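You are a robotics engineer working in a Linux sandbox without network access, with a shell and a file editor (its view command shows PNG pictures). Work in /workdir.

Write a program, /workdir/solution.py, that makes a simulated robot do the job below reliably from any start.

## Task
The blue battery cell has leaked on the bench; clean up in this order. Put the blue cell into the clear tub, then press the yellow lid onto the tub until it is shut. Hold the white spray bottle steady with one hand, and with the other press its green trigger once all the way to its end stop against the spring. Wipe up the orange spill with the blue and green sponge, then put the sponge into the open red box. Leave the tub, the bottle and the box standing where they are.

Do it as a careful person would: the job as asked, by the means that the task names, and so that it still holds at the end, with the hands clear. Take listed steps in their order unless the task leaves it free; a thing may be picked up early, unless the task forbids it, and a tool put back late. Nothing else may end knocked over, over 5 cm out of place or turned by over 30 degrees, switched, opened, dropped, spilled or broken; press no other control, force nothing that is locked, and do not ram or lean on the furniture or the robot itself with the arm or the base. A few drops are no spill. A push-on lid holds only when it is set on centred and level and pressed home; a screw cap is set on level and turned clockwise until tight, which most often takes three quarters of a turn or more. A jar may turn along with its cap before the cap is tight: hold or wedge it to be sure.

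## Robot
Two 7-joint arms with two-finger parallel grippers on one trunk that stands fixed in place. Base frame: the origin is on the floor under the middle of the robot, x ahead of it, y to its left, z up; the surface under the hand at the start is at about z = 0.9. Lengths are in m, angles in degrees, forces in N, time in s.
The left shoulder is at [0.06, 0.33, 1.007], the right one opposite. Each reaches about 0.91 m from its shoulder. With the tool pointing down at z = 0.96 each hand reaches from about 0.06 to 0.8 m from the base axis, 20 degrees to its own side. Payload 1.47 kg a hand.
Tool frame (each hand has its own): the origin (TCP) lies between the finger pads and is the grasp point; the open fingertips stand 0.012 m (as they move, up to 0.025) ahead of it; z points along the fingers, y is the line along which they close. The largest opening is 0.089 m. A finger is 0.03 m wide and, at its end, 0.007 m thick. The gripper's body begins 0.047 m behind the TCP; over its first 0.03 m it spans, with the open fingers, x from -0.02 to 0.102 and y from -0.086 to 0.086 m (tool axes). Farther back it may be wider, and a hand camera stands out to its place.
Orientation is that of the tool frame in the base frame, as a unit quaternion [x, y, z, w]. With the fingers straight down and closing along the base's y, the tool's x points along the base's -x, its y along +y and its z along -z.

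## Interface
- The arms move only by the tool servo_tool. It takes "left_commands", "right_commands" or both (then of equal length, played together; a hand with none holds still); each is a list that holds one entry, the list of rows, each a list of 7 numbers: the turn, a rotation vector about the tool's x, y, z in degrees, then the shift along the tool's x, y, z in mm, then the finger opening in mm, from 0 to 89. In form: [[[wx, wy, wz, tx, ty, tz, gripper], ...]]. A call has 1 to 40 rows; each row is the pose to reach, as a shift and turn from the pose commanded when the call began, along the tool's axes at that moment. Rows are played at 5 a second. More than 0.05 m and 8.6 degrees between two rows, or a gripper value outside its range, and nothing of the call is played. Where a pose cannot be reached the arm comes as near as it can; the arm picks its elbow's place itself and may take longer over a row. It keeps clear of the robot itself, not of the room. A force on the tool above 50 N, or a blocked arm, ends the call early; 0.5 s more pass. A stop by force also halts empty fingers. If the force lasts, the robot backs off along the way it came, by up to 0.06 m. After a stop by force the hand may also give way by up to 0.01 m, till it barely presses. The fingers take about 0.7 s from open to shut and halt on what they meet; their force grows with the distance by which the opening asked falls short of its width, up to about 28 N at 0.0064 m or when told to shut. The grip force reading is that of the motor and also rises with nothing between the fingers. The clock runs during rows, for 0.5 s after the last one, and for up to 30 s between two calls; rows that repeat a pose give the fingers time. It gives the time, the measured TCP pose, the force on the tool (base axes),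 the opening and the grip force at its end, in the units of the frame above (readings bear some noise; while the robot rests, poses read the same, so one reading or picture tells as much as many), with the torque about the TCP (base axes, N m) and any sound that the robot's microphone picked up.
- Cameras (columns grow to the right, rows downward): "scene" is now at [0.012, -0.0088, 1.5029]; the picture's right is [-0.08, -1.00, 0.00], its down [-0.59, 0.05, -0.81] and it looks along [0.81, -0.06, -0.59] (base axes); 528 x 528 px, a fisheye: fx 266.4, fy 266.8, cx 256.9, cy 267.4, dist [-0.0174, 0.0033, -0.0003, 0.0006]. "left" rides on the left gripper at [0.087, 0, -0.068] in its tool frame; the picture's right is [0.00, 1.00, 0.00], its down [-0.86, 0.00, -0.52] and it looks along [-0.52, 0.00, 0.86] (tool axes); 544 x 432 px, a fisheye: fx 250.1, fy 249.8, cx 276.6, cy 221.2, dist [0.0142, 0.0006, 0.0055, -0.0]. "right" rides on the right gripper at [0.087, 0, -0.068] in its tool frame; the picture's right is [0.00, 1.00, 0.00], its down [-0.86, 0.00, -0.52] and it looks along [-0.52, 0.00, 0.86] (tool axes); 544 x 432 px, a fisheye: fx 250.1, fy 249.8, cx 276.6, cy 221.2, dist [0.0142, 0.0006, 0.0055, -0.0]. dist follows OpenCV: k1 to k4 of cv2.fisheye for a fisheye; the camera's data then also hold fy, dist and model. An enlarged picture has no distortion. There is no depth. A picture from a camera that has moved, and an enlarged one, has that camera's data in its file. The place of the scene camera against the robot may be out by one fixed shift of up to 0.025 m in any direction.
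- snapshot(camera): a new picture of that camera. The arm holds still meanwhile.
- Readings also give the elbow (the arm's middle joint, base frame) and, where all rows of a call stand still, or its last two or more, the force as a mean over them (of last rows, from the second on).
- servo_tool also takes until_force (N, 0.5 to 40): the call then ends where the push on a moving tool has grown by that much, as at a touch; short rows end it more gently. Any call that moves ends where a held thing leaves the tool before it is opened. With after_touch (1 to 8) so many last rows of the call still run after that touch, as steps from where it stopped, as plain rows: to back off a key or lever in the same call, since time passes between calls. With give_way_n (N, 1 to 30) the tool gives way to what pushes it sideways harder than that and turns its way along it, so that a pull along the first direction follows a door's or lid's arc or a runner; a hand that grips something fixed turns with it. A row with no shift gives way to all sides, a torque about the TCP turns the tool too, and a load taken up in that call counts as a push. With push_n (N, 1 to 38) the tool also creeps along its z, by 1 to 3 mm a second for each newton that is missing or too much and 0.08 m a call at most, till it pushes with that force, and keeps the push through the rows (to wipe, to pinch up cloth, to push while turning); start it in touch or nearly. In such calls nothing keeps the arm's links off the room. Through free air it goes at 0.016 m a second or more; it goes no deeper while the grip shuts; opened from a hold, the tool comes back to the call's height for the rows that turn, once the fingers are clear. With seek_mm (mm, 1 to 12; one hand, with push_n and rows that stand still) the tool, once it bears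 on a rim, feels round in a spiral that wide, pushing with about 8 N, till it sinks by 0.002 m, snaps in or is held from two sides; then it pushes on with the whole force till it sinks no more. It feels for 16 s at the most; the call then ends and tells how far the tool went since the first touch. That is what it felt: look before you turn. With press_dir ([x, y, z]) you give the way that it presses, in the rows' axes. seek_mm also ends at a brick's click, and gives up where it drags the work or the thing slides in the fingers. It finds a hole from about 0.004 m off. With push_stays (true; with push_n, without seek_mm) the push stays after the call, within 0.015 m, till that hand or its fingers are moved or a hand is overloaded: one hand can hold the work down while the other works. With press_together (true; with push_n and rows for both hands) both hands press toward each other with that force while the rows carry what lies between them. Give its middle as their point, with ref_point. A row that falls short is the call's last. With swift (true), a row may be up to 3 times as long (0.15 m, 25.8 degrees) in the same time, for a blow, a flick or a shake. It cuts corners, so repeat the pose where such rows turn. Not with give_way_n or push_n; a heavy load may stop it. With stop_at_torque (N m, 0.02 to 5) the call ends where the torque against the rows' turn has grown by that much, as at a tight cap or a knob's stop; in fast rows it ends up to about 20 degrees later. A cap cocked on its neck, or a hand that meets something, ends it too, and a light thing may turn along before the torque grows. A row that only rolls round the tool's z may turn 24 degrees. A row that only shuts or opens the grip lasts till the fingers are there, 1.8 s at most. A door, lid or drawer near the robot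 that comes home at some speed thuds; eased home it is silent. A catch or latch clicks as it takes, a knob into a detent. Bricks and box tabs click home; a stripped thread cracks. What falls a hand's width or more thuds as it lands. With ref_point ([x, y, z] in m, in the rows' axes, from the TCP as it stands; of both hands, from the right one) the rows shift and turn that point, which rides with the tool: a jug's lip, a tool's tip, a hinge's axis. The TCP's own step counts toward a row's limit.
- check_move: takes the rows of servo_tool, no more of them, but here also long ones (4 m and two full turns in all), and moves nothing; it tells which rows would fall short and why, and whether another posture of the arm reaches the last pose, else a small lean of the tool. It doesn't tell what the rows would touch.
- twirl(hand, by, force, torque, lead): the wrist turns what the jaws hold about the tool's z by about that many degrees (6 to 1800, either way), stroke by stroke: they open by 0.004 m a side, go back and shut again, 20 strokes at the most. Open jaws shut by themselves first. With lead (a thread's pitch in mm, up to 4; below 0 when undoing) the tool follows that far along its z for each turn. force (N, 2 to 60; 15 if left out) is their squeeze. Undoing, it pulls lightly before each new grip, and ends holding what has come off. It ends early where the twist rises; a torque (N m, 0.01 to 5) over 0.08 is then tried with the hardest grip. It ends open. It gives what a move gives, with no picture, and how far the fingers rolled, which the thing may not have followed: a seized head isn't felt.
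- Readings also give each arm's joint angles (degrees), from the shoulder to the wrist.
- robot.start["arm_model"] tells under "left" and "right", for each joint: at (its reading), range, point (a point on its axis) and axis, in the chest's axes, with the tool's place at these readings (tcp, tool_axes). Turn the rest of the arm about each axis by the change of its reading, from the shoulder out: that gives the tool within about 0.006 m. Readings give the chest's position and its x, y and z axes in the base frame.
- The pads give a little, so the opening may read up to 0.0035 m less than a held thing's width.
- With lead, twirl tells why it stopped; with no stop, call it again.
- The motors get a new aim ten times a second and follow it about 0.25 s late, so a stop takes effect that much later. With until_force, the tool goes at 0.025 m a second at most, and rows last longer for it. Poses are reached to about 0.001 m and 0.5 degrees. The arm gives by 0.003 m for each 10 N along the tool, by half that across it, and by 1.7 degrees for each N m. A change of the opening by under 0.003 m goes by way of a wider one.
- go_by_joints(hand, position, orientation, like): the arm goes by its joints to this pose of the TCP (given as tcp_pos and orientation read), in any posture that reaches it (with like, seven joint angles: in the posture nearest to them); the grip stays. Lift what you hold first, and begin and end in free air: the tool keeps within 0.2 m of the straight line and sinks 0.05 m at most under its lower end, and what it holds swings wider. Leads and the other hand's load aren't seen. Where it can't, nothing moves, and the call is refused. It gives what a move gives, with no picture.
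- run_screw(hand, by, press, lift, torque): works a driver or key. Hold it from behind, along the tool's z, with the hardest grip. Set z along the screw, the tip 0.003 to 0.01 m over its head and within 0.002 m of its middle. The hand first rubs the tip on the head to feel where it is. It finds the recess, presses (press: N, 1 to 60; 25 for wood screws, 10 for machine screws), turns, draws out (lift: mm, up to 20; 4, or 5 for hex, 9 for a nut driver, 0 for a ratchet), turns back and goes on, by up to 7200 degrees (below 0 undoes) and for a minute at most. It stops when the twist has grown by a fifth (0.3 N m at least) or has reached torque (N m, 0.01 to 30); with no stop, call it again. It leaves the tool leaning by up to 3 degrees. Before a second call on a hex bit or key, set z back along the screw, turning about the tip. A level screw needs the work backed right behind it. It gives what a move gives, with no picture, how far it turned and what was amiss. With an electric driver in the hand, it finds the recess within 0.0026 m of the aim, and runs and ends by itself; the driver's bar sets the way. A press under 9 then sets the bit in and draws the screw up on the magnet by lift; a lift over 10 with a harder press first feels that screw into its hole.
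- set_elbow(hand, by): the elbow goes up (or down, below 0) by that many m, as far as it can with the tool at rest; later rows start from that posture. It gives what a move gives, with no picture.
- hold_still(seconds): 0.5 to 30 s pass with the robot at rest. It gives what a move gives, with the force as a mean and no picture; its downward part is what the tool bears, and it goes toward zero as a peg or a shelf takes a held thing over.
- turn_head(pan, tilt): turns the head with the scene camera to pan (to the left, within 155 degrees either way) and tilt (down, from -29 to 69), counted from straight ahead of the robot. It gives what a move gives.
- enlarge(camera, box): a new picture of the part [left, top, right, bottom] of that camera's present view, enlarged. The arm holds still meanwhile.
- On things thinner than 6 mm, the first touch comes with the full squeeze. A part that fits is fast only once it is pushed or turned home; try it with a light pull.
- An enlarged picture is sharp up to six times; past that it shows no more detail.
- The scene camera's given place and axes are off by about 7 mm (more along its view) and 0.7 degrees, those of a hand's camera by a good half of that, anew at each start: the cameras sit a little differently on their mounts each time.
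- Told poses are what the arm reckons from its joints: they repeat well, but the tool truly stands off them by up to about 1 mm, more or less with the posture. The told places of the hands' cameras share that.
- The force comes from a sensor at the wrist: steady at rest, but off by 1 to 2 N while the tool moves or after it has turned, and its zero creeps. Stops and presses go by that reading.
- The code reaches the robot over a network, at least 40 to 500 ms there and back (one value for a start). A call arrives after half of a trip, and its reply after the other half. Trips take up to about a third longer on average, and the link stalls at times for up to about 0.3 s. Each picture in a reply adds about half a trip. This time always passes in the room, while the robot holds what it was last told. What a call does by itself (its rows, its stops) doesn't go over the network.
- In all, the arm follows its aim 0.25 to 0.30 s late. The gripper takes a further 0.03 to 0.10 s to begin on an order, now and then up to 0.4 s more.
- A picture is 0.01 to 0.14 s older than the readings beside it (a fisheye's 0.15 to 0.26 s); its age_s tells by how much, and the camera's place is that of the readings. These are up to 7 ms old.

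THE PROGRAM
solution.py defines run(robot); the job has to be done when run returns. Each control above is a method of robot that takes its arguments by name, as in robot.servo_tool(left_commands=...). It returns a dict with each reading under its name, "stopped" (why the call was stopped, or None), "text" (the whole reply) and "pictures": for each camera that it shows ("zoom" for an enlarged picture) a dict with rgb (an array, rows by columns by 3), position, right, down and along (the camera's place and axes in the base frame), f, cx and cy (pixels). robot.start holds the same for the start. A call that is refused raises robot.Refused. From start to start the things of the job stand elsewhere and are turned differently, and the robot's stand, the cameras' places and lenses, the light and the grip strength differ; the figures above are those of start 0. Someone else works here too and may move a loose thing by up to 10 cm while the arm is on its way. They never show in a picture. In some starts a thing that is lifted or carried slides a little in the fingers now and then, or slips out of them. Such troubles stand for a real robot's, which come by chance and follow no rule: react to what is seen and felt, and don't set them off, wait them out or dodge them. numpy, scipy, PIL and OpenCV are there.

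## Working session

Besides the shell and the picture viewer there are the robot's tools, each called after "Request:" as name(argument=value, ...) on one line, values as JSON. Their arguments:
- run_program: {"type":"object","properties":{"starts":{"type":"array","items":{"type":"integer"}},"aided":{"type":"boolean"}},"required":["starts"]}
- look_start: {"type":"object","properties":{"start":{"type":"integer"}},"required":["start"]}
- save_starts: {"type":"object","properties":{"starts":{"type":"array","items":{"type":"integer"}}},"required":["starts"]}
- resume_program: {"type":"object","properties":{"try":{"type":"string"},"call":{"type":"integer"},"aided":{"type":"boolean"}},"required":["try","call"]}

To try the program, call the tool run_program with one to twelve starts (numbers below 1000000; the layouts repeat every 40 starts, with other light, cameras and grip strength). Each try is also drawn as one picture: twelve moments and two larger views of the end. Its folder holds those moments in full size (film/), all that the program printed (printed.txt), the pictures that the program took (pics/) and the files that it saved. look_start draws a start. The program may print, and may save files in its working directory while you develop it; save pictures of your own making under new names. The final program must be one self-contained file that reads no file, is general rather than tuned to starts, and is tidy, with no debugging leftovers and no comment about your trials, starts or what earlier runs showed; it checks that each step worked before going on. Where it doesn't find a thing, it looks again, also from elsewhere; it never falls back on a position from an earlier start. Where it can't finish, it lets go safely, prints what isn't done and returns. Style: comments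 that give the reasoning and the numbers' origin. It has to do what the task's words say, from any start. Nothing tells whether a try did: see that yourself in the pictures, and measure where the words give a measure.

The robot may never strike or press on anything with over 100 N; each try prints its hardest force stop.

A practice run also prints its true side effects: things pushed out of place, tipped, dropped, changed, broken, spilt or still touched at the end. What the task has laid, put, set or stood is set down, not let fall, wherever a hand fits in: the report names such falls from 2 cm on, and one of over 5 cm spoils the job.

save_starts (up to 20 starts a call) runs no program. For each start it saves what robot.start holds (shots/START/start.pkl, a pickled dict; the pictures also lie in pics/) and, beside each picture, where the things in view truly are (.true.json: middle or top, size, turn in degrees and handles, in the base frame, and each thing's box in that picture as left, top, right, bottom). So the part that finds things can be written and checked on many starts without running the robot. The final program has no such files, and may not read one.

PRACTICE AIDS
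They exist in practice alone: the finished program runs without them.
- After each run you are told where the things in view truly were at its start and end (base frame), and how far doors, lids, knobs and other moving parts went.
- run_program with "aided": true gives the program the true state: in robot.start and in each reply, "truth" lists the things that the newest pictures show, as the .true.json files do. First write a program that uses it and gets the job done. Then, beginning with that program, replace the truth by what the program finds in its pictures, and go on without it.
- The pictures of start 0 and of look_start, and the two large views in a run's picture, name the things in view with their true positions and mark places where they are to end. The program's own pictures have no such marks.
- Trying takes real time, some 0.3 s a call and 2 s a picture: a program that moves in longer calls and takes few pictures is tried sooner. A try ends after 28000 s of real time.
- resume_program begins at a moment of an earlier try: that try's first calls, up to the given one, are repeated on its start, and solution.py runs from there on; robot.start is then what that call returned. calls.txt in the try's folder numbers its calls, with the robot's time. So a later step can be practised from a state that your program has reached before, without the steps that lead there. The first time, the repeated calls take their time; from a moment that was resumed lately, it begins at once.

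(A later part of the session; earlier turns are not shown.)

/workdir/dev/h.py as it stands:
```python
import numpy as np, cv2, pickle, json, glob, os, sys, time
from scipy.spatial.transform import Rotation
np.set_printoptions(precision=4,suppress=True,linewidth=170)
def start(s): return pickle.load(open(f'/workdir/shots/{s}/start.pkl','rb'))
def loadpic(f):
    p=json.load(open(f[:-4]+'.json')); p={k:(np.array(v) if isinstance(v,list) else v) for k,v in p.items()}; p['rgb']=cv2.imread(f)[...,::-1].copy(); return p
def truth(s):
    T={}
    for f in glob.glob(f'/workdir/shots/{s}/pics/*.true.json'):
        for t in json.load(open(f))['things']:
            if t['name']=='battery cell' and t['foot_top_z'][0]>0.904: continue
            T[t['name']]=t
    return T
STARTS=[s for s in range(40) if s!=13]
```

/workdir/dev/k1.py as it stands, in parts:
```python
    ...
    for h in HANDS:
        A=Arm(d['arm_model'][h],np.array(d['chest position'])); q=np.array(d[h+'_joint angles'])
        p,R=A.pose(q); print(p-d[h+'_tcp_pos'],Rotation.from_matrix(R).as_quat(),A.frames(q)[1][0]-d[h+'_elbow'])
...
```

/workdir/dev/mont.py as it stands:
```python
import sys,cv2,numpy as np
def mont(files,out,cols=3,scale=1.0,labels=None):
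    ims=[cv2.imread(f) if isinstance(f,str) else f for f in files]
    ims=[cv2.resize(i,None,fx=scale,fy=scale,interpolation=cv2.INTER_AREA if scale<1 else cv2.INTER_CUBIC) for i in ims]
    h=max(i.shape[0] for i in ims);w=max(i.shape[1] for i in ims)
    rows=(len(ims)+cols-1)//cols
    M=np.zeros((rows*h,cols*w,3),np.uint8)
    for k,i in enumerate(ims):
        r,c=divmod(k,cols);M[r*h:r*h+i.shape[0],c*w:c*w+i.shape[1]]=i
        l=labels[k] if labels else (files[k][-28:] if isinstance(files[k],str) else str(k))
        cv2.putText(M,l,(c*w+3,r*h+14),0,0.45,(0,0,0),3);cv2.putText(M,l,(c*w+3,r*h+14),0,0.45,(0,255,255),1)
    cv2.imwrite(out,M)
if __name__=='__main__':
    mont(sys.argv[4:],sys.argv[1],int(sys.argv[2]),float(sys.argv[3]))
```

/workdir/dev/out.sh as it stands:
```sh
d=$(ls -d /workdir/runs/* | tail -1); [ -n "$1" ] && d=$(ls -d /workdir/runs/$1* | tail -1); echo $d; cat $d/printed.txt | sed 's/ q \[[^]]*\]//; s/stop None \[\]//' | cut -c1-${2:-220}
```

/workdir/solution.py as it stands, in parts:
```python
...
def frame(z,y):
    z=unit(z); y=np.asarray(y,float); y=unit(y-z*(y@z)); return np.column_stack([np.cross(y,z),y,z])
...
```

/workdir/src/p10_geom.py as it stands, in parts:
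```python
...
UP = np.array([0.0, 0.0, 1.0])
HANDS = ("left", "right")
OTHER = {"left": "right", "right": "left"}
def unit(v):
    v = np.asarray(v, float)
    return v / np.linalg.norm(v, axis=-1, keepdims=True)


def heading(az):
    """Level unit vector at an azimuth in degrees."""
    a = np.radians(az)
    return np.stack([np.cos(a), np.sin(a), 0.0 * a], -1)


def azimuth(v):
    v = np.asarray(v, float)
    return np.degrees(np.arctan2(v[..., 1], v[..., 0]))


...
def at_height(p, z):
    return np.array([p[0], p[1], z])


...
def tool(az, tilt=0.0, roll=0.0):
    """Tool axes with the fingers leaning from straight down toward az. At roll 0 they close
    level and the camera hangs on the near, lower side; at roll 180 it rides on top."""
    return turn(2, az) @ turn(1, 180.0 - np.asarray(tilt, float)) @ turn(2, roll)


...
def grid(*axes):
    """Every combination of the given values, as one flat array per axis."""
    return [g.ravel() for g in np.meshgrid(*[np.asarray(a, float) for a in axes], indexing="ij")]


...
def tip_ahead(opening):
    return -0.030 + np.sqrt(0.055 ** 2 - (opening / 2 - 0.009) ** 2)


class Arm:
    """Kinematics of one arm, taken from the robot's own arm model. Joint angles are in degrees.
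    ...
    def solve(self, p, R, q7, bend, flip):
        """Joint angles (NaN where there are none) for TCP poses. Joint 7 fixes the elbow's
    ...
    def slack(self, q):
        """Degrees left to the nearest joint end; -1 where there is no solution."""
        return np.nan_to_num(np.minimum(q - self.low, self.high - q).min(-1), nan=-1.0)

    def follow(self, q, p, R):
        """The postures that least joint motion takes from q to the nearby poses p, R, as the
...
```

View /workdir/dev/m.png

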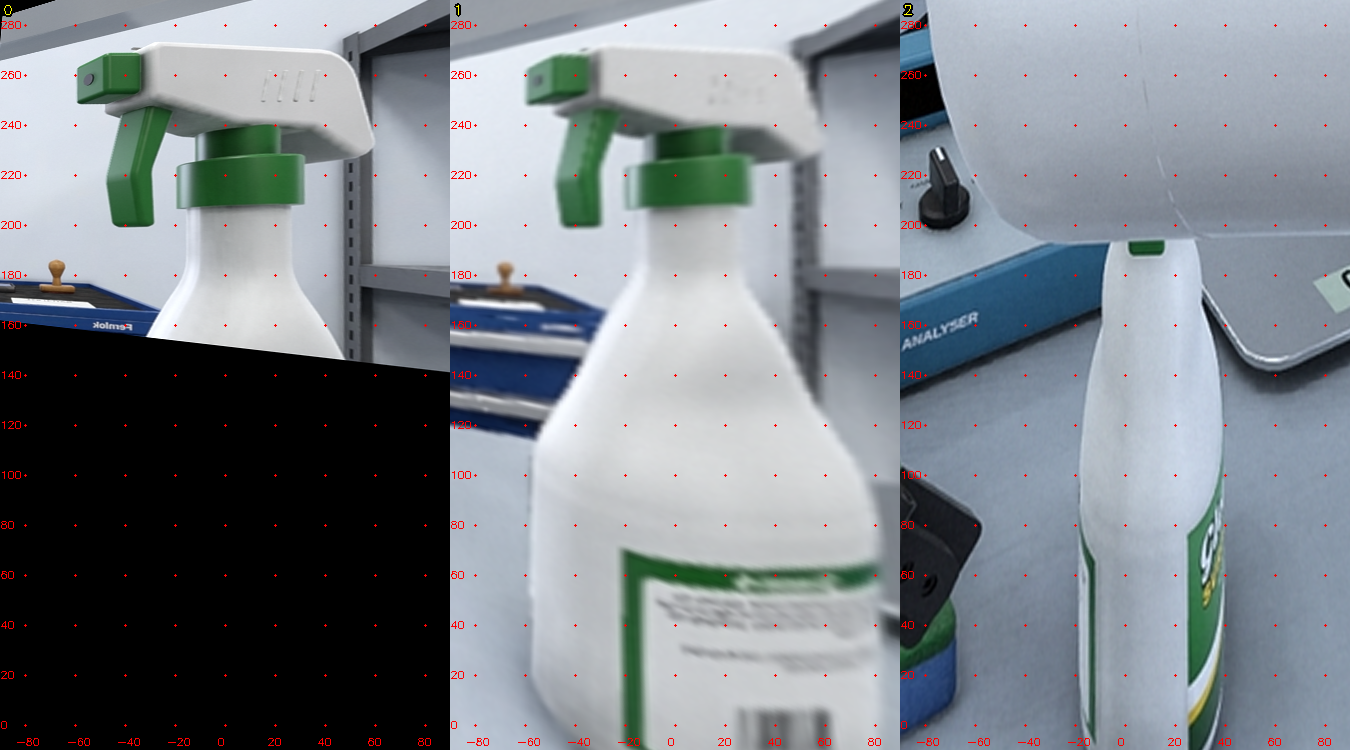

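```bash
cd /workdir; cat > src/p00_head.py <<'E'
"""Clean up after a leaked battery cell: tub the cell, shut the tub, spray, wipe, bin the sponge."""
import cv2
import numpy as np
from scipy import ndimage
from scipy.optimize import least_squares
from scipy.sparse.csgraph import dijkstra
from scipy.spatial.transform import Rotation


class Trouble(Exception):
    """A step did not go as planned; the message says what was seen or felt."""


E
cat > src/p20_world.py <<'E'

# ---------------------------------------------------------------- room for the arms

def hand_spheres(opening):
    """Spheres (x, y, z, radius) that cover the hand, in tool axes. The body and the camera get
    5 mm to spare, the fingers none, since they have to come close to things."""
    tip, y = tip_ahead(opening), opening / 2
    half = [(0.0115, y + 0.0035, tip - 0.0035, 0.0035), (-0.0115, y + 0.0035, tip - 0.0035, 0.0035),
            (0.009, y + 0.006, tip - 0.017, 0.006), (-0.009, y + 0.006, tip - 0.017, 0.006),
            (0.006, y + 0.009, tip - 0.032, 0.009), (-0.006, y + 0.009, tip - 0.032, 0.009),
            (0, y + 0.018, tip - 0.048, 0.017), (0, y + 0.026, tip - 0.064, 0.018),
            (0, 0.046 + y / 2, -0.084, 0.019), (0, 0.030, -0.070, 0.027), (0, 0.021, -0.103, 0.038)]
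    middle = [(0, 0, -0.070, 0.027), (0, 0, -0.140, 0.049), (0, 0, -0.185, 0.052),
              (0.092, 0, -0.079, 0.026), (0.062, 0, -0.106, 0.016)]
    return np.array(half + [(x, -y, z, r) for x, y, z, r in half] + middle)


# Spheres round the upper arm, the forearm and the wrist, fitted to their outlines plus 1 cm.
LINK_SPHERES = [np.array([(0, 0, 0.10, 0.11), (0, 0, 0.20, 0.07)]),
                np.array([(0, 0, 0, 0.095), (-0.04, 0, 0.06, 0.095), (-0.0775, 0, 0.13, 0.07),
                          (-0.0775, 0, 0.20, 0.06), (-0.0775, 0, 0.27, 0.07)]),
                np.array([(0, 0, 0, 0.072), (-0.076, 0, -0.003, 0.068)])]
NO_LOAD = np.zeros((0, 4))


def placed(spheres, p, R):
    """Spheres given in a frame, as (..., n, 4) in the base frame."""
    centres = p[..., None, :] + spheres[:, :3] @ np.swapaxes(R, -1, -2)
    return np.concatenate([centres, np.broadcast_to(spheres[:, 3:], centres.shape[:-1] + (1,))], -1)


def gap(a, b):
    """Least distance between two sets of spheres."""
    d = np.linalg.norm(a[..., :, None, :3] - b[..., None, :, :3], axis=-1)
    return (d - a[..., :, None, 3] - b[..., None, :, 3]).min((-1, -2))


class Solid:
    """A block with rounded upright edges (so also a cylinder); with a wall it is a tube."""

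    def __init__(self, centre, axes, half, corner=0.0, wall=0.0):
        self.centre, self.axes, self.half = np.asarray(centre, float), axes, np.asarray(half, float)
        self.corner, self.wall = corner, wall

    def distance(self, P):
        q = np.abs((P - self.centre) @ self.axes) - self.half
        x, y, z = q[..., 0] + self.corner, q[..., 1] + self.corner, q[..., 2]
        side = np.hypot(np.maximum(x, 0), np.maximum(y, 0)) + np.minimum(np.maximum(x, y), 0) - self.corner
        if self.wall:
            side = np.abs(side + self.wall / 2) - self.wall / 2
        return np.hypot(np.maximum(side, 0), np.maximum(z, 0)) + np.minimum(np.maximum(side, z), 0)


def column(p, radius, bottom, top, wall=0.0):
    return Solid(at_height(p, (bottom + top) / 2), np.eye(3), (radius, radius, (top - bottom) / 2), radius, wall)


class Planner:
    """Finds postures and ways that keep clear of the named obstacles and of the robot itself."""

    def __init__(self, rig):
        self.rig = rig
        self.obstacles = {}
        self.random = np.random.default_rng(0)
        # The head's pole, the plate that carries the arms, and each arm's own foot.
        self.trunk = [column((0, 0), 0.045, 0.0, 1.6), Solid((0, 0, 0.37), np.eye(3), (0.16, 0.45, 0.39))]
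        self.trunk += [column(arm.shoulder, 0.07, 0.0, arm.shoulder[2] + 0.05) for arm in rig.arms.values()]

    def room(self, spheres, skip=(), more=()):
        """Least distance from the spheres to the obstacles."""
        solids = [s for name, group in self.obstacles.items() if name not in skip for s in group]
        d = np.full(spheres.shape[:-1], 1.0)
        for solid in solids + list(more):
            d = np.minimum(d, solid.distance(spheres[..., :3]))
        return (d - spheres[..., 3]).min(-1, initial=1.0)

    def body(self, hand, q, opening, load=NO_LOAD):
        """Spheres of the three links and of the hand with its load."""
        frames = self.rig.arms[hand].frames(q)
        return ([placed(s, *f) for s, f in zip(LINK_SPHERES, frames)]
                + [placed(np.vstack([hand_spheres(opening), load]), *frames[3])])

    def standing(self, hand):
        """Spheres of an arm as it stands now."""
        return np.concatenate(self.body(hand, self.rig.joints(hand), self.rig.opening[hand]))

    def hand_room(self, p, R, opening, load=NO_LOAD, skip=(), other=None):
        """Room round a hand; skip names what its fingers and its load may touch."""
        own = hand_spheres(opening)
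        fingers = own[:, 3] < 0.01
        near, rest = placed(np.vstack([own[fingers], load]), p, R), placed(own[~fingers], p, R)
        d = np.minimum(self.room(near, skip, self.trunk), self.room(rest, (), self.trunk))
        return d if other is None else np.minimum(d, gap(np.concatenate([near, rest], -2), other))

    def arm_room(self, hand, q, other):
        upper, fore, wrist, fist = self.body(hand, q, 0.089)
        fist = fist[..., fist.reshape(-1, *fist.shape[-2:])[0, :, 3] > 0.017, :]
        links = np.concatenate([fore, wrist], -2)
        d = np.minimum(self.room(upper[..., 1:, :], (), self.trunk[:1]), self.room(links, (), self.trunk))
        if other is not None:
            d = np.minimum(d, gap(np.concatenate([upper, links], -2), other))
        # The spheres are generous, so the arm may come 15 mm into its own.
        folded = np.minimum(gap(np.concatenate([wrist, fist], -2), upper), gap(fist, fore[..., :4, :]))
        return np.minimum(d, folded + 0.015)

    def postures(self, hand, p, R):
        """All postures, 12 degrees of joint 7 apart, for each of the poses: pose index, angles."""
        q7, bend, flip = grid(np.arange(-162, 163, 12), (-1, 1), (-1, 1))
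        arm = self.rig.arms[hand]
        q = arm.solve(p[:, None], R[:, None], q7, bend, flip)
        index, branch = np.nonzero(arm.slack(q) > 6)
        return index, q[index, branch]

    def strain(self, hand, q, room):
        """How awkward a posture is: little room, a joint near its end, a straight or low elbow."""
        arm = self.rig.arms[hand]
        return (np.maximum(0, 1 - room / 0.04) ** 2 + np.maximum(0, 1 - arm.slack(q) / 30) ** 2
                + np.maximum(0, 1 - (q[..., 3] - 23) / 25) ** 2
                + 2 * np.maximum(0, 1.15 - arm.frames(q)[1][0][..., 2]))

    def reach(self, hand, poses, opening, cost=0.0, load=NO_LOAD, skip=(), other="standing", keep=1, tries=250):
        """Picks among candidates, each a short run of straight moves. poses lists the run's
        (places, axes), the hardest to reach first. Gives (cost, candidate, postures along the
        run) for the best few."""
        arm = self.rig.arms[hand]
        other = self.standing(OTHER[hand]) if isinstance(other, str) else other
        count = max(max(np.size(p) // 3, np.size(R) // 9) for p, R in poses)
        poses = [(np.broadcast_to(p, (count, 3)), np.broadcast_to(R, (count, 3, 3))) for p, R in poses]
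        cost = np.broadcast_to(cost, count).astype(float)
        alive, room = np.nonzero(np.isfinite(cost))[0], np.ones(count)
        for p, R in poses:
            wrist = p[alive] - 0.247 * R[alive, :, 2] - arm.shoulder
            alive = alive[np.linalg.norm(wrist, axis=-1) < 0.725]      # arm 0.649 m, wrist offset 0.076 m
            room[alive] = np.minimum(room[alive], self.hand_room(p[alive], R[alive], opening, load, skip, other))
            alive = alive[room[alive] > 0]
        cost += np.maximum(0, 1 - room / 0.02) ** 2
        alive = alive[np.argsort(cost[alive], kind="stable")]
        found = []
        for chunk in np.split(alive, range(tries, len(alive), tries)):
            if len(chunk) and (len(found) < keep or cost[chunk[0]] < found[keep - 1][0] - 0.6):
                found += self._runs(hand, [(p[chunk], R[chunk]) for p, R in poses], cost[chunk], chunk, other, keep)
                found.sort(key=lambda f: f[0])
        return found[:keep]

    def _runs(self, hand, poses, cost, names, other, keep):
        arm = self.rig.arms[hand]
        index, q = self.postures(hand, *poses[0])
        if not len(q):
            return []
        room = self.arm_room(hand, q, other)
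        travel = np.linalg.norm(q - self.rig.joints(hand), axis=-1) / 500
        rank = np.where(room > 0, cost[index] + travel + self.strain(hand, q, room), np.inf)
        best = np.argsort(rank)[:400 + 4 * keep]
        best = best[np.isfinite(rank[best])]
        index, q, travel = index[best], q[best], travel[best]
        worst, run = self.strain(hand, q, room[best]), [q]
        for (p0, R0), (p1, R1) in zip(poses, poses[1:]):
            if not len(q):
                return []
            steps = int(np.linalg.norm(p1 - p0, axis=-1).max() / 0.06) + 1
            swing = Rotation.from_matrix(np.swapaxes(R0[index], -1, -2) @ R1[index]).as_rotvec()
            for s in np.arange(1, steps + 1) / steps:
                before = q
                q, miss = arm.follow(q, (p0 + s * (p1 - p0))[index], R0[index] @ Rotation.from_rotvec(s * swing).as_matrix())
                room = self.arm_room(hand, q, other)
                fine = (miss < 5e-4) & (room > 0) & (arm.slack(q) > 4) & (np.abs(q - before).max(-1) < 45)
                worst = np.where(fine, np.maximum(worst, self.strain(hand, q, room)), np.inf)
            run.append(q)
        total, found = cost[index] + travel + worst, {}
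        for i in np.argsort(total):
            if np.isfinite(total[i]) and len(found) < keep:
                found.setdefault(index[i], (total[i], names[index[i]], [q[i] for q in run]))
        return list(found.values())

    def way(self, hand, goal, load=NO_LOAD, start=None):
        """Postures between which the joints can go straight to the goal: the shortest way through
        random postures, each leg checked only when it is wanted."""
        arm, opening = self.rig.arms[hand], self.rig.opening[hand]
        start = self.rig.joints(hand) if start is None else start
        other = self.standing(OTHER[hand])

        def room(q):
            return np.minimum(self.hand_room(*arm.pose(q), opening, load, (), other), self.arm_room(hand, q, other))

        def passable(a, b):
            q = np.linspace(nodes[a], nodes[b], int(np.abs(nodes[a] - nodes[b]).max() / 2.5) + 3)
            p = arm.pose(q)[0]
            line = p[-1] - p[0] + 1e-9
            off = p - p[0] - np.clip((p - p[0]) @ line / (line @ line), 0, 1)[:, None] * line
            # go_by_joints wants the tool within 0.2 m of the line and 0.05 m under its lower end at most.
            if np.linalg.norm(off, axis=1).max() > 0.15 or p[:, 2].min() < min(p[0, 2], p[-1, 2]) - 0.035:
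                return False
            wanted = np.minimum(ends[0] + 0.1 * np.linalg.norm(p - tips[0], axis=1),
                                ends[1] + 0.1 * np.linalg.norm(p - tips[1], axis=1)) - 0.003
            return bool(np.all(room(q) > np.minimum(wanted, margin)))

        nodes, margin = np.array([start, goal]), 0.02
        ends, tips = room(nodes), arm.pose(nodes)[0]
        if passable(0, 1):
            return [goal]
        for spread, margin in ((15, 0.02), (35, 0.015), (60, 0.008)):
            # Raised and drawn-back copies of both ends are the likeliest stops; the rest is random.
            p, R = arm.pose(nodes[:2])
            shifts = [0.06 * UP, 0.14 * UP, 0.25 * UP, -0.07 * R[:, :, 2], 0.1 * (UP - R[:, :, 2])]
            eased = np.vstack([arm.follow(nodes[:2], p + shift, R)[0] for shift in shifts])
            pairs = eased[self.random.integers(len(eased), size=(2, 400))]
            share = self.random.random((400, 1))
            extra = np.vstack([eased, share * pairs[0] + (1 - share) * pairs[1] + self.random.normal(0, spread, (400, 7))])
            extra = extra[(arm.slack(extra) > 5) & (room(extra) > margin)]
            nodes = np.vstack([nodes[:2], extra[:130]])
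            length = np.linalg.norm((nodes[:, None] - nodes) * [1, 1, 1, 1, 0.6, 0.6, 0.4], axis=-1) + 25
            checked = set()
            for _ in range(350):
                total, before = dijkstra(length, indices=0, return_predecessors=True)
                if not np.isfinite(total[1]):
                    break
                chain = [1]
                while chain[0] != 0:
                    chain.insert(0, before[chain[0]])
                for a, b in zip(chain, chain[1:]):
                    if (a, b) not in checked and not passable(a, b):
                        length[a, b] = length[b, a] = 0      # no edge
                        break
                    checked.add((a, b))
                else:
                    return list(nodes[chain[1:]])
        raise Trouble(f"no clear way for the {hand} arm")
E
cat > src/p30_rig.py <<'E'

# ---------------------------------------------------------------- driving the robot

class Rig:
    """The robot's controls, in base-frame poses, with the latest readings."""

    def __init__(self, robot):
        self.robot, self.state = robot, robot.start
        chest = np.array(robot.start["chest position"])
        self.arms = {h: Arm(robot.start["arm_model"][h], chest) for h in HANDS}
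        self.opening = {h: min(0.089, robot.start[h + "_grip_width"]) for h in HANDS}
        self.aim = {h: self.pose(h) for h in HANDS}      # rows count from the commanded pose

    def call(self, name, **arguments):
        try:
            reply = getattr(self.robot, name)(**arguments)
        except self.robot.Refused as refusal:
            raise Trouble(f"{name} was refused: {refusal}") from None
        if "left_tcp_pos" in reply:
            self.state = reply
        return reply

    def pose(self, hand):
        return (np.array(self.state[hand + "_tcp_pos"]),
                Rotation.from_quat(self.state[hand + "_orientation"]).as_matrix())

    def joints(self, hand):
        return np.array(self.state[hand + "_joint angles"])

    def force(self, hand):
        return np.array(self.state[hand + "_force"])

    def width(self, hand):
        return self.state[hand + "_grip_width"]

    def rows(self, hand, poses, **options):
        """Plays up to 40 poses (place, axes, opening); tells why the call was stopped, if it was."""
        p0, R0 = self.aim[hand]
        rows = [[*Rotation.from_matrix(R0.T @ R).as_rotvec(degrees=True).tolist(),
                 *(1000 * R0.T @ (p - p0)).tolist(), float(np.clip(1000 * g, 0, 89))] for p, R, g in poses]
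        stopped = self.call("servo_tool", **{hand + "_commands": [rows]}, **options)["stopped"]
        self.opening[hand] = poses[-1][2]
        # After a stop, a push or a row that fell short the robot counts from where the hand is.
        strayed = np.linalg.norm(self.pose(hand)[0] - poses[-1][0]) > 0.004 + 4e-4 * np.linalg.norm(self.force(hand))
        self.aim[hand] = self.pose(hand) if stopped or strayed or "push_n" in options else poses[-1][:2]
        return stopped

    def glide(self, hand, *stops, opening=None, speed=0.15, rest=0, **options):
        """Straight moves through places or (place, axes), at five rows a second."""
        p0, R0 = self.aim[hand]
        opening = self.opening[hand] if opening is None else opening
        poses = []
        for stop in stops:
            p1, R1 = stop if isinstance(stop, tuple) else (stop, R0)
            swing = Rotation.from_matrix(R0.T @ R1).as_rotvec()
            n = int(max(np.linalg.norm(p1 - p0) * 5 / speed, np.degrees(np.linalg.norm(swing)) / 7)) + 1
            poses += [(p0 + s * (p1 - p0), R0 @ Rotation.from_rotvec(s * swing).as_matrix(), opening)
                      for s in np.arange(1, n + 1) / n]
            p0, R0 = p1, R1
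        poses += [(p0, R0, opening)] * rest
        for first in range(0, len(poses), 40):
            stopped = self.rows(hand, poses[first:first + 40], **options)
            if stopped:
                return stopped
        return None

    def move(self, hand, *stops, **options):
        """A glide that is expected to meet nothing."""
        stopped = self.glide(hand, *stops, **options)
        if stopped:
            raise Trouble(stopped)

    def fingers(self, hand, opening):
        """Sets the opening and waits for the fingers; gives the width that they came to."""
        self.rows(hand, [(*self.aim[hand], opening)])
        return self.width(hand)

    def swing(self, hand, q):
        """Goes to a posture by the joints."""
        p, R = self.arms[hand].pose(q)
        stopped = self.call("go_by_joints", hand=hand, position=p.tolist(),
                            orientation=Rotation.from_matrix(R).as_quat().tolist(), like=q.tolist())["stopped"]
        self.aim[hand] = self.pose(hand)
        if stopped:
            raise Trouble(stopped)
E
cat > dev/xlib.py <<'E'
import time
np.set_printoptions(precision=4,suppress=True,linewidth=170)
def project(pic,P):
    d=np.atleast_2d(P)-pic['position']; x=d@pic['right'];y=d@pic['down'];z=d@pic['along']
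    if pic.get('model')=='fisheye':
        r=np.hypot(x,y)+1e-12; th=np.arctan2(r,z); k=pic['dist']; t2=th*th
        s=th*(1+t2*(k[0]+t2*(k[1]+t2*(k[2]+t2*k[3]))))/r
    else: s=1/z
    return np.column_stack([pic['cx']+pic['f']*x*s,pic['cy']+pic.get('fy',pic['f'])*y*s])
class X(Rig):
    def __init__(s,robot):
        if 'arm_model' not in robot.start: robot.start['arm_model']=ARM0
        super().__init__(robot); s.T={}; s.upd(robot.start); s.plan=Planner(s); s.n=0; s.last={}
    def upd(s,r):
        for t in r.get('truth') or []:
            if t['name']=='battery cell' and 0.9075<t['foot_top_z'][0]<0.9085 and t['centre'][0]>0.8: continue
            s.T[t['name']]=t
    def call(s,name,**a):
        r=super().call(name,**a); s.upd(r); s.n+=1
        h=a.get('hand') or ('left' if 'left_commands' in a else 'right' if 'right_commands' in a else None)
        if h and h+'_tcp_pos' in r:
            extra=[l for l in r['text'].split('\n') if not l.startswith(('t:','left_','right_','chest','head','left joints','right joints','stopped in'))]
            print(s.n,name[:5],h[0],r['t'],r[h+'_tcp_pos'],'F',r[h+'_force'],'T',r[h+'_wrist_torque'],'w',r[h+'_grip_width'],r[h+'_finger_force'],'q',r[h+'_joint angles'],(r['stopped'] or '')[:110],*extra,flush=True)
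        return r
    def see(s,cam,name=None,P=None,half=100):
        r=s.call('snapshot',camera=cam); pic=r['pictures'][cam]
        if name: t=s.T[name]; print('   ',name,t['centre'],t.get('yaw'),'tilt',t.get('tilt'),t.get('foot_top_z'),t.get('now'))
        if P is not None:
            u,v=project(pic,P)[0]; H,W=pic['rgb'].shape[:2]; u=min(max(u,half),W-half); v=min(max(v,half),H-half)
            s.call('enlarge',camera=cam,box=[int(u-half),int(v-half),int(u+half),int(v+half)])
        return pic
    def at(s,n): return np.array(s.T[n]['centre'])
    def go(s,h,q,load=NO_LOAD):
        w=s.plan.way(h,q,load)
        for x in w: s.swing(h,x); print('    dq',np.round(s.joints(h)-x,1),'dp',np.round(1000*(s.pose(h)[0]-s.arms[h].pose(x)[0]),1))
    def goto(s,h,p,R,load=NO_LOAD):
        f=s.plan.reach(h,[(p,R)],s.opening[h],load=load); s.go(h,f[0][2][0],load); return f[0][1]
    def world1(s,edge=0.3):
        O=s.plan.obstacles
        O['bench']=[Solid((edge+0.4,0.15,0.88),np.eye(3),(0.4,0.7,0.02)),Solid((edge+0.4,0.15,0.5),np.eye(3),(0.38,0.7,0.36))]
        O['far']=[Solid((edge+0.6,0.15,0.9),np.eye(3),(0.2,0.7,0.08)),Solid((edge+0.48,-0.22,0.9),np.eye(3),(0.12,0.12,0.13))]
        O['tub']=[column(s.at('sample tub'),0.049,0.9,0.982,0.004)]
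        O['bottle']=[column(s.at('spray bottle'),0.056,0.9,1.17)]
        O['cell']=[column(s.at('battery cell'),0.01,0.9,0.965)]
E
python3 - <<'E'
import pickle
d=pickle.load(open('/workdir/shots/1/start.pkl','rb'))
open('/workdir/dev/xlib.py','a').write('ARM0='+repr(d['arm_model'])+'\n')
E
cat > dev/xb.sh <<'E'
cd /workdir; cat src/p00_head.py src/p10_geom.py src/p20_world.py src/p30_rig.py dev/xlib.py $1 > solution.py; python3 -c "import ast;ast.parse(open('/workdir/solution.py').read())"
E
chmod +x dev/xb.sh
cat > dev/e3.py <<'E'
def pinchplan(x,edge=0.3):
    ys,az,roll=grid(np.arange(-0.05,0.6,0.05),np.arange(-60,61,15),(90,-90))
    R=tool(az,88,roll); c=np.stack([0*ys+edge+0.015,ys,0*ys+0.9045],1)
    p=c-heading(az)*(0.053-0.014+0.025)
    t=time.time()
    f=x.plan.reach('left',[(p,R),(p-R[...,2]*0.05,R)],0.03,cost=abs(ys-0.3)*1.0,keep=8,skip=('bench',))
    for c_,i,q in f: print(round(c_,2),ys[i],az[i],roll[i],np.round(q[0]))
    print(time.time()-t)
    i=f[0][1]
    return c[i],az[i],R[i],f[0][2]
E
dev/xb.sh dev/e3.py; cat > dev/t3.py <<'E'
from h import *
exec(open('../solution.py').read())
class Rb: pass
r=Rb(); r.start=start(1); r.start['truth']=list(truth(1).values())
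x=X(r); x.world1()
c,az,R,q=pinchplan(x)
t=time.time(); print(x.plan.way('left',q[1]),time.time()-t)
x.world1(0.2); pinchplan(x,0.2)
E
cd dev; python3 t3.py
```

```text
0.5 0.45 -30.0 90.0 [-16.  34. -77. 154.  65. 125. -90.]
0.51 0.2 60.0 90.0 [  52.   27.   28.  128.  -49.  116. -102.]
0.52 0.25000000000000006 60.0 90.0 [ 17.  36.  60. 136. -55. 126. -90.]
0.53 0.5 -30.0 90.0 [  34.  -20. -129.  149.   50.   88.  -66.]
0.55 0.15000000000000002 60.0 90.0 [  51.   35.   32.  116.  -51.  123. -102.]
0.56 0.4 -30.0 90.0 [  -3.   54.  -85.  161.   66.  142. -102.]
0.57 0.55 -30.0 90.0 [  25.  -37. -118.  141.   41.   79.  -54.]
0.6 0.55 -15.0 90.0 [  15.  -21. -116.  153.   57.   80.  -66.]
0.14364194869995117
[array([   2.7154,   22.5262,  -75.7745,  109.8589,   14.9999,  138.3546, -120.6374]), array([-29.0266,  37.4488, -72.672 , 146.8021,  57.6505, 128.0493, -94.0966])] 0.09685683250427246
0.48 0.4 -30.0 90.0 [ -36.   30.  -77.  157.   40.  119. -102.]
0.48 0.45 -30.0 90.0 [   1.  -21. -119.  153.   29.   94.  -66.]
0.52 0.5 -30.0 90.0 [  23.  -22. -135.  144.   34.   96.  -66.]
0.55 0.45 -15.0 90.0 [ 138.  -34.  100.  157.   47.  122. -102.]
0.56 0.5 -15.0 90.0 [ 137.  -44.  104.  149.   54.  132. -102.]
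0.57 0.55 -30.0 90.0 [  15.  -36. -124.  135.   29.   91.  -54.]
0.59 0.55 -15.0 90.0 [  14.  -20. -132.  146.   42.   92.  -66.]
0.62 0.55 0.0 90.0 [ 138.  -56.   99.  152.   65.  143. -102.]
0.06512165069580078
```

```bash
cd /workdir; cat >> dev/e3.py <<'E'
def run(robot):
    x=X(robot); x.world1(); h='left'; O=x.plan.obstacles
    c,az,R,q=pinchplan(x)
    lid=x.at('tub lid'); d=unit(at_height(c-lid,0))
    w=0.07; z=0.9025+tip_ahead(w); back=0.014+np.sqrt(0.053**2-0.035**2)
    Rp=tool(azimuth(-d))
    x.fingers(h,w)
    x.goto(h,at_height(lid-d*(back+0.012),0.96),Rp)
    x.see(h,'tub lid')
    x.move(h,at_height(lid-d*(back+0.012),z),speed=0.08)
    x.move(h,at_height(c-d*back,z),speed=0.06)
    x.move(h,at_height(c-d*(back+0.01),z+0.005),at_height(c-d*(back+0.01),1.0))
    x.see(h,'tub lid'); lid=x.at('tub lid')
    O['lid']=[column(lid,0.053,0.9,0.91)]
    x.fingers(h,0.03)
    p=at_height(lid,0.9047)-heading(az)*(0.053-0.012+0.025)
    x.go(h,q[1])
    x.move(h,(p-R[:,2]*0.03,R),p,speed=0.06)
    x.see(h,'tub lid',lid,120)
    x.fingers(h,0.0)
    x.see(h,'tub lid',lid,120)
    x.move(h,p+0.1*UP,speed=0.1)
    x.see(h,'tub lid',lid+0.1*UP,120)
    del O['lid']
    p1,R1=x.pose(h); rel=R1.T@(x.at('tub lid')-p1); Rl=R.T; print('rel',rel)
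    tub=x.at('sample tub')
    azs=np.arange(-60,61,10.)
    Rt=tool(azs,80,90)
    pt=at_height(tub,1.0)-Rt@rel
    load=np.array([[*rel,0.01]])
    f=x.plan.reach(h,[(pt,Rt),(pt+0.04*UP,Rt)],0.01,load=load); i=f[0][1]; print(azs[i])
    x.go(h,f[0][2][1],load)
    x.see(h,'tub lid',tub,120)
    x.call('turn_head',pan=20,tilt=45); x.see('scene',None,tub,44)
    x.move(h,pt[i]+heading(azs[i])*0.003)
    x.glide(h,pt[i]+heading(azs[i])*0.003-0.02*UP,speed=0.01,until_force=2)
    x.see(h,'tub lid',tub+0.04*UP,120);x.see('scene',None,tub,44)
E
dev/xb.sh dev/e3.py
```

```text
(no output)
```

Request:
run_program(starts=[1], aided=true)

```text
start 1: the program ran to its end; ended at 42 s after 32 calls; force stops 0; side effects: sample tub/cap is still touched; sample tub is still touched; pad was laid on the spill, not wiped over it; picture: runs/006_start1/film.png
truly, at the start (base frame, m): battery cell middle [0.43, 0.075, 0.932], turned 102.0 degrees; sample tub middle [0.614, 0.265, 0.941], turned -109.0 degrees; spray bottle middle [0.485, -0.258, 1.035], turned -28.0 degrees; spray bottle trigger middle [0.452, -0.241, 1.125], turned to -0.0 degrees (shut 0.0, open 20.0); cleaning sponge middle [0.555, -0.15, 0.916]; reject box middle [0.793, 0.108, 0.93], turned 81.0 degrees; tub lid middle [0.42, 0.3, 0.905], turned -90.0 degrees
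truly, at the end (base frame, m): battery cell middle [0.43, 0.075, 0.932], turned 102.0 degrees; sample tub middle [0.614, 0.264, 0.941], turned -109.0 degrees; spray bottle middle [0.485, -0.258, 1.035], turned -28.0 degrees; spray bottle trigger middle [0.452, -0.241, 1.125], turned to -0.0 degrees (shut 0.0, open 20.0); cleaning sponge middle [0.555, -0.15, 0.916]; reject box middle [0.793, 0.108, 0.93], turned 81.0 degrees; tub lid middle [0.615, 0.262, 0.989], turned -120.0 degrees; reject box lid middle [0.724, 0.118, 1.015], turned to 105.0 degrees (shut 0.0, open 105.0); short honeycomb tray middle [0.835, 0.36, 0.911], turned -90.0 degrees; battery cell middle [0.853, 0.395, 0.94], turned -32.0 degrees; battery cell middle [0.853, 0.416, 0.94], turned -72.0 degrees; battery cell middle [0.871, 0.324, 0.94], turned -137.0 degrees; battery cell middle [0.871, 0.303, 0.94], turned 106.0 degrees; battery cell middle [0.871, 0.344, 0.94], turned -133.0 degrees; battery cell middle [0.871, 0.283, 0.94], turned 123.0 degrees; battery cell middle [0.871, 0.365, 0.94], turned 142.0 degrees
truly, parts that move: spray bottle trigger turns from 0 (shut) to 20 (open) degrees: -0 at the start, -0 to -0 on the way, -0 at the end; reject box lid turns from 0 (shut) to 105 (open) degrees: 105 at the start, 105 to 105 on the way, 105 at the end; upper bench drawer slides from 0 (shut) to 290 (open) mm: 0 at the start, 0 to 0 on the way, 0 at the end; lower bench drawer slides from 0 (shut) to 290 (open) mm: 0 at the start, 0 to 0 on the way, 0 at the end
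, 0.905] -90.0 tilt 0 [0.9, 0.909] None
5 servo l 9.9 [0.4574, 0.2459, 0.9211] F [-0.3, -0.3, 0.3] T [0.05, -0.06, 0.01] w 0.07 0.1 q [114.1, 31.1, -109.0, 132.7, 33.3, 62.8, 110.5] 
6 servo l 14.1 [0.3453, 0.4062, 0.921] F [-0.3, -0.3, 0.1] T [0.05, -0.08, 0.01] w 0.07 0.0 q [120.8, 42.5, -139.5, 152.7, 29.0, 65.1, 84.8] 
7 servo l 15.8 [0.3515, 0.398, 1.0006] F [-0.2, 0.3, -0.3] T [-0.03, -0.07, 0.0] w 0.07 0.1 q [120.3, 45.4, -144.6, 141.6, 25.0, 79.0, 86.8] 
    tub lid [0.315, 0.45, 0.905] -90.0 tilt 0 [0.9, 0.91] None
9 servo l 17.5 [0.3517, 0.3976, 1.0004] F [-0.1, -0.2, 0.1] T [0.03, -0.05, 0.0] w 0.03 0.1 q [120.2, 45.3, -144.5, 141.5, 24.9, 79.0, 86.8] 
10 go_by l 19.0 [0.3487, 0.5156, 1.0795] F [-0.1, -0.4, -0.4] T [0.09, -0.03, -0.01] w 0.03 0.1 q [103.1, 40.2, -139.8, 126.8, 7.8, 79.3, 80.2] 
    dq [-0.4  0.1  0.  -0.1  0.3  0.1 -0.4] dp [-0.1  0.4  0.5]
11 go_by l 23.3 [0.2164, 0.5067, 0.9064] F [-0.1, -0.4, 0.4] T [0.07, 0.01, 0.05] w 0.03 0.2 q [-30.8, 33.6, -70.9, 147.4, 57.0, 124.9, -91.8] 
    dq [-1.8 -3.8  1.8  0.6 -0.7 -3.1  2.3] dp [ 0.1 -0.3  0.2]
12 servo l 25.1 [0.2577, 0.4833, 0.9044] F [0.0, -0.2, 0.2] T [0.05, -0.03, 0.04] w 0.03 0.1 q [-18.7, 29.5, -74.4, 153.7, 64.0, 121.1, -88.6] 
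    tub lid [0.315, 0.45, 0.905] -90.0 tilt 0 [0.9, 0.91] None
15 servo l 27.4 [0.2576, 0.4832, 0.9049] F [0.0, -0.2, 2.3] T [-0.04, -0.15, 0.06] w 0.0095 27.9 q [-19.0, 29.6, -74.3, 153.7, 63.9, 121.3, -88.6] 
    tub lid [0.315, 0.45, 0.905] -90.0 tilt 1 [0.899, 0.91] None
18 servo l 30.2 [0.2575, 0.4824, 1.005] F [-0.2, 0.0, 0.2] T [0.05, -0.01, 0.0] w 0.0095 28.0 q [14.4, 34.2, -115.8, 154.7, 62.6, 135.9, -74.3] 
    tub lid [0.315, 0.45, 1.003] -90.0 tilt 2 [0.995, 1.01] None
rel [0.0007 0.0002 0.066 ]
-60.0
21 go_by l 33.1 [0.5811, 0.3215, 1.0514] F [-0.1, 0.0, 0.0] T [0.04, -0.05, 0.02] w 0.0095 27.7 q [49.8, 21.3, -83.1, 125.0, 97.2, 98.9, -37.6] 
    dq [-1.1 -3.5  2.4 -0.  -2.1 -3.2 -0.2] dp [0.2 0.5 0.1]
    tub lid [0.614, 0.265, 1.04] -120.0 tilt 11 [1.022, 1.058] None
27 servo l 37.5 [0.5825, 0.3185, 1.0111] F [-0.3, -0.1, 0.0] T [0.05, -0.06, 0.04] w 0.0092 27.5 q [43.0, 25.6, -75.6, 126.4, 100.2, 100.8, -42.3] 
28 servo l 39.9 [0.5819, 0.3178, 1.0007] F [-0.2, 0.3, 0.6] T [-0.07, -0.03, 0.0] w 0.0095 27.8 q [41.3, 26.6, -73.8, 126.7, 100.8, 101.4, -43.5] stopped in row 8 (left hand): the force on the tool changed by as much as was asked; the commanded pose now li
    tub lid [0.615, 0.262, 0.989] -120.0 tilt 10 [0.971, 1.007] None
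```

```bash
cd /workdir; dev/out.sh; d=$(ls -d runs/* | tail -1); python3 dev/mont.py dev/m.png 4 0.7 $d/pics/*zoom.png
```

```text
/workdir/runs/006_start1
0.5 0.45 -30.0 90.0 [-16.  34. -77. 154.  65. 125. -90.]
0.51 0.2 60.0 90.0 [  52.   27.   28.  128.  -49.  116. -102.]
0.52 0.25000000000000006 60.0 90.0 [ 17.  36.  60. 136. -55. 126. -90.]
0.53 0.5 -30.0 90.0 [  34.  -20. -129.  149.   50.   88.  -66.]
0.55 0.15000000000000002 60.0 90.0 [  51.   35.   32.  116.  -51.  123. -102.]
0.56 0.4 -30.0 90.0 [  -3.   54.  -85.  161.   66.  142. -102.]
0.57 0.55 -30.0 90.0 [  25.  -37. -118.  141.   41.   79.  -54.]
0.6 0.55 -15.0 90.0 [  15.  -21. -116.  153.   57.   80.  -66.]
0.16558480262756348
1 servo l 1.3 [0.3276, 0.2146, 1.2834] F [0.1, -0.1, 0.0] T [0.01, 0.01, 0.0] w 0.07 0.1 
2 go_by l 6.3 [0.4345, 0.1953, 0.9924] F [-0.7, -0.3, 0.4] T [0.06, -0.16, -0.01] w 0.07 0.1 
    dq [-2.5  3.1  1.  -0.3  2.5  1.1 -2.1] dp [ 0.2 -0.3  0.4]
3 go_by l 8.1 [0.4581, 0.2464, 0.9597] F [-0.4, -0.2, 0.2] T [0.05, -0.1, 0.01] w 0.07 0.1 
    dq [-3.4  3.3  1.9 -0.3  3.4  1.6 -2.7] dp [ 0.4  0.3 -0.3]
    tub lid [0.42, 0.3, 0.905] -90.0 tilt 0 [0.9, 0.909] None
5 servo l 9.9 [0.4574, 0.2459, 0.9211] F [-0.3, -0.3, 0.3] T [0.05, -0.06, 0.01] w 0.07 0.1 
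6 servo l 14.1 [0.3453, 0.4062, 0.921] F [-0.3, -0.3, 0.1] T [0.05, -0.08, 0.01] w 0.07 0.0 
7 servo l 15.8 [0.3515, 0.398, 1.0006] F [-0.2, 0.3, -0.3] T [-0.03, -0.07, 0.0] w 0.07 0.1 
    tub lid [0.315, 0.45, 0.905] -90.0 tilt 0 [0.9, 0.91] None
9 servo l 17.5 [0.3517, 0.3976, 1.0004] F [-0.1, -0.2, 0.1] T [0.03, -0.05, 0.0] w 0.03 0.1 
10 go_by l 19.0 [0.3487, 0.5156, 1.0795] F [-0.1, -0.4, -0.4] T [0.09, -0.03, -0.01] w 0.03 0.1 
    dq [-0.4  0.1  0.  -0.1  0.3  0.1 -0.4] dp [-0.1  0.4  0.5]
11 go_by l 23.3 [0.2164, 0.5067, 0.9064] F [-0.1, -0.4, 0.4] T [0.07, 0.01, 0.05] w 0.03 0.2 
    dq [-1.8 -3.8  1.8  0.6 -0.7 -3.1  2.3] dp [ 0.1 -0.3  0.2]
12 servo l 25.1 [0.2577, 0.4833, 0.9044] F [0.0, -0.2, 0.2] T [0.05, -0.03, 0.04] w 0.03 0.1 
    tub lid [0.315, 0.45, 0.905] -90.0 tilt 0 [0.9, 0.91] None
15 servo l 27.4 [0.2576, 0.4832, 0.9049] F [0.0, -0.2, 2.3] T [-0.04, -0.15, 0.06] w 0.0095 27.9 
    tub lid [0.315, 0.45, 0.905] -90.0 tilt 1 [0.899, 0.91] None
18 servo l 30.2 [0.2575, 0.4824, 1.005] F [-0.2, 0.0, 0.2] T [0.05, -0.01, 0.0] w 0.0095 28.0 
    tub lid [0.315, 0.45, 1.003] -90.0 tilt 2 [0.995, 1.01] None
rel [0.0007 0.0002 0.066 ]
-60.0
21 go_by l 33.1 [0.5811, 0.3215, 1.0514] F [-0.1, 0.0, 0.0] T [0.04, -0.05, 0.02] w 0.0095 27.7 
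    dq [-1.1 -3.5  2.4 -0.  -2.1 -3.2 -0.2] dp [0.2 0.5 0.1]
    tub lid [0.614, 0.265, 1.04] -120.0 tilt 11 [1.022, 1.058] None
27 servo l 37.5 [0.5825, 0.3185, 1.0111] F [-0.3, -0.1, 0.0] T [0.05, -0.06, 0.04] w 0.0092 27.5 
28 servo l 39.9 [0.5819, 0.3178, 1.0007] F [-0.2, 0.3, 0.6] T [-0.07, -0.03, 0.0] w 0.0095 27.8 stopped in row 8 (left hand): the force on the tool changed by as much as was asked; the commanded pose now li
    tub lid [0.615, 0.262, 0.989] -120.0 tilt 10 [0.971, 1.007] None
```

View /workdir/dev/m.png

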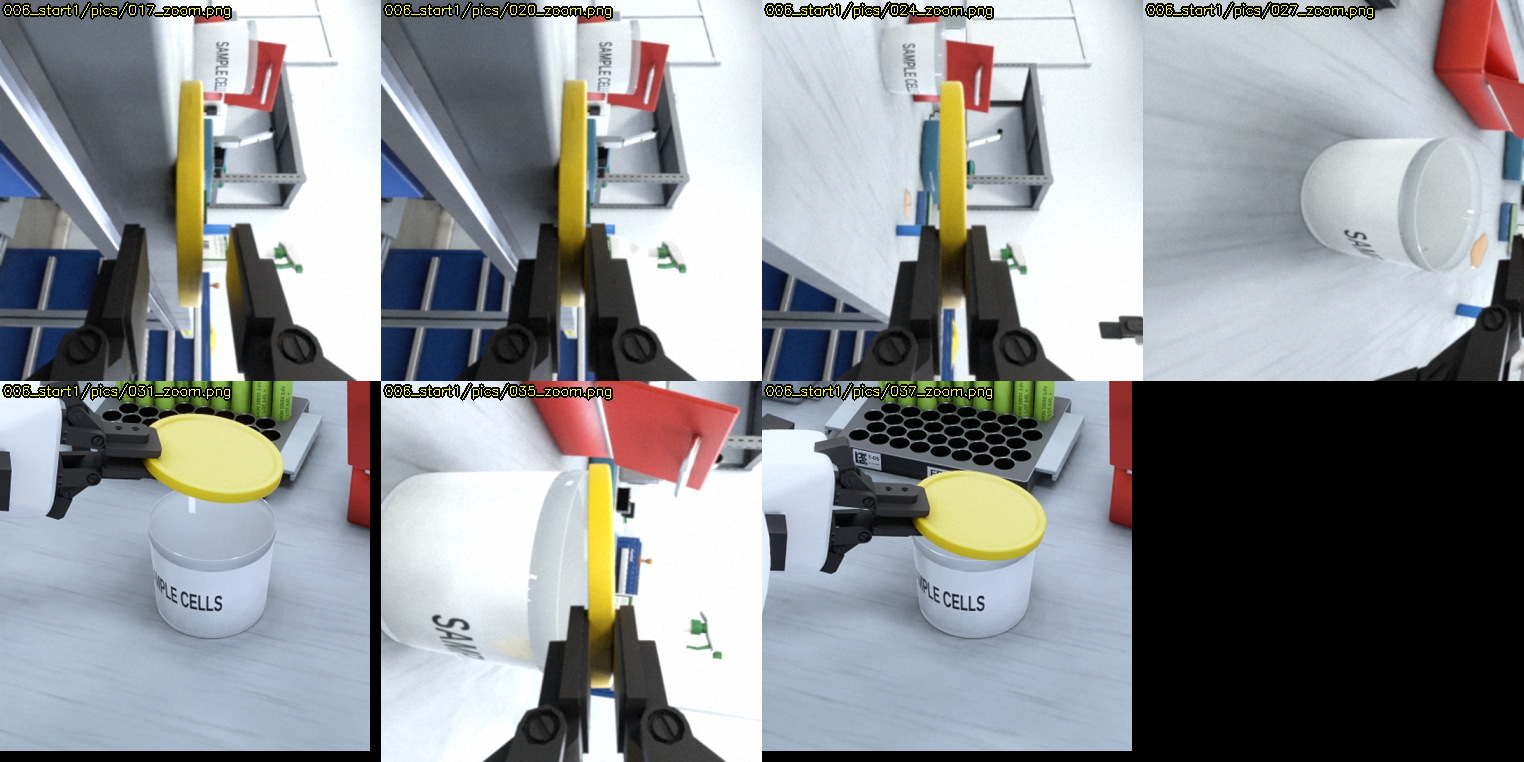

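```bash
cd /workdir; cat > dev/e4.py <<'E'
def run(robot):
    print(list(robot.start)); 
    x=X(robot); h='left'; O=x.plan.obstacles
    x.opening[h]=0.0
    tub=np.array([0.614,0.264,0.941])
    p,R=x.pose(h)
    x.rows(h,[(p+0.002*UP,R,0.015)]*2)
    x.see(h,'tub lid',tub+0.04*UP,120)
    x.move(h,p+0.002*UP-R[:,2]*0.022,speed=0.015)
    x.see(h,'tub lid',tub+0.04*UP,120);x.see('scene','sample tub',tub,44)
    x.move(h,p+0.05*UP-R[:,2]*0.04)
    O['bench']=[Solid((0.7,0.15,0.88),np.eye(3),(0.4,0.7,0.02))]; O['tub']=[column(tub,0.055,0.9,0.995)]
    x.fingers(h,0.0)
    c=x.at('tub lid')
    x.goto(h,at_height(c,1.04),tool(0))
    x.glide(h,at_height(c,1.0),speed=0.02,until_force=3)
    p,R=x.pose(h)
    for k in range(1,7):
        x.glide(h,p-0.002*k*UP,speed=0.01,rest=2)
        if k%2==0: x.see(h,'tub lid')
    x.move(h,at_height(c,1.06))
    x.see(h,'tub lid',tub+0.04*UP,120);x.see('scene','sample tub',tub,44)
E
dev/xb.sh dev/e4.py
```

```text
(no output)
```

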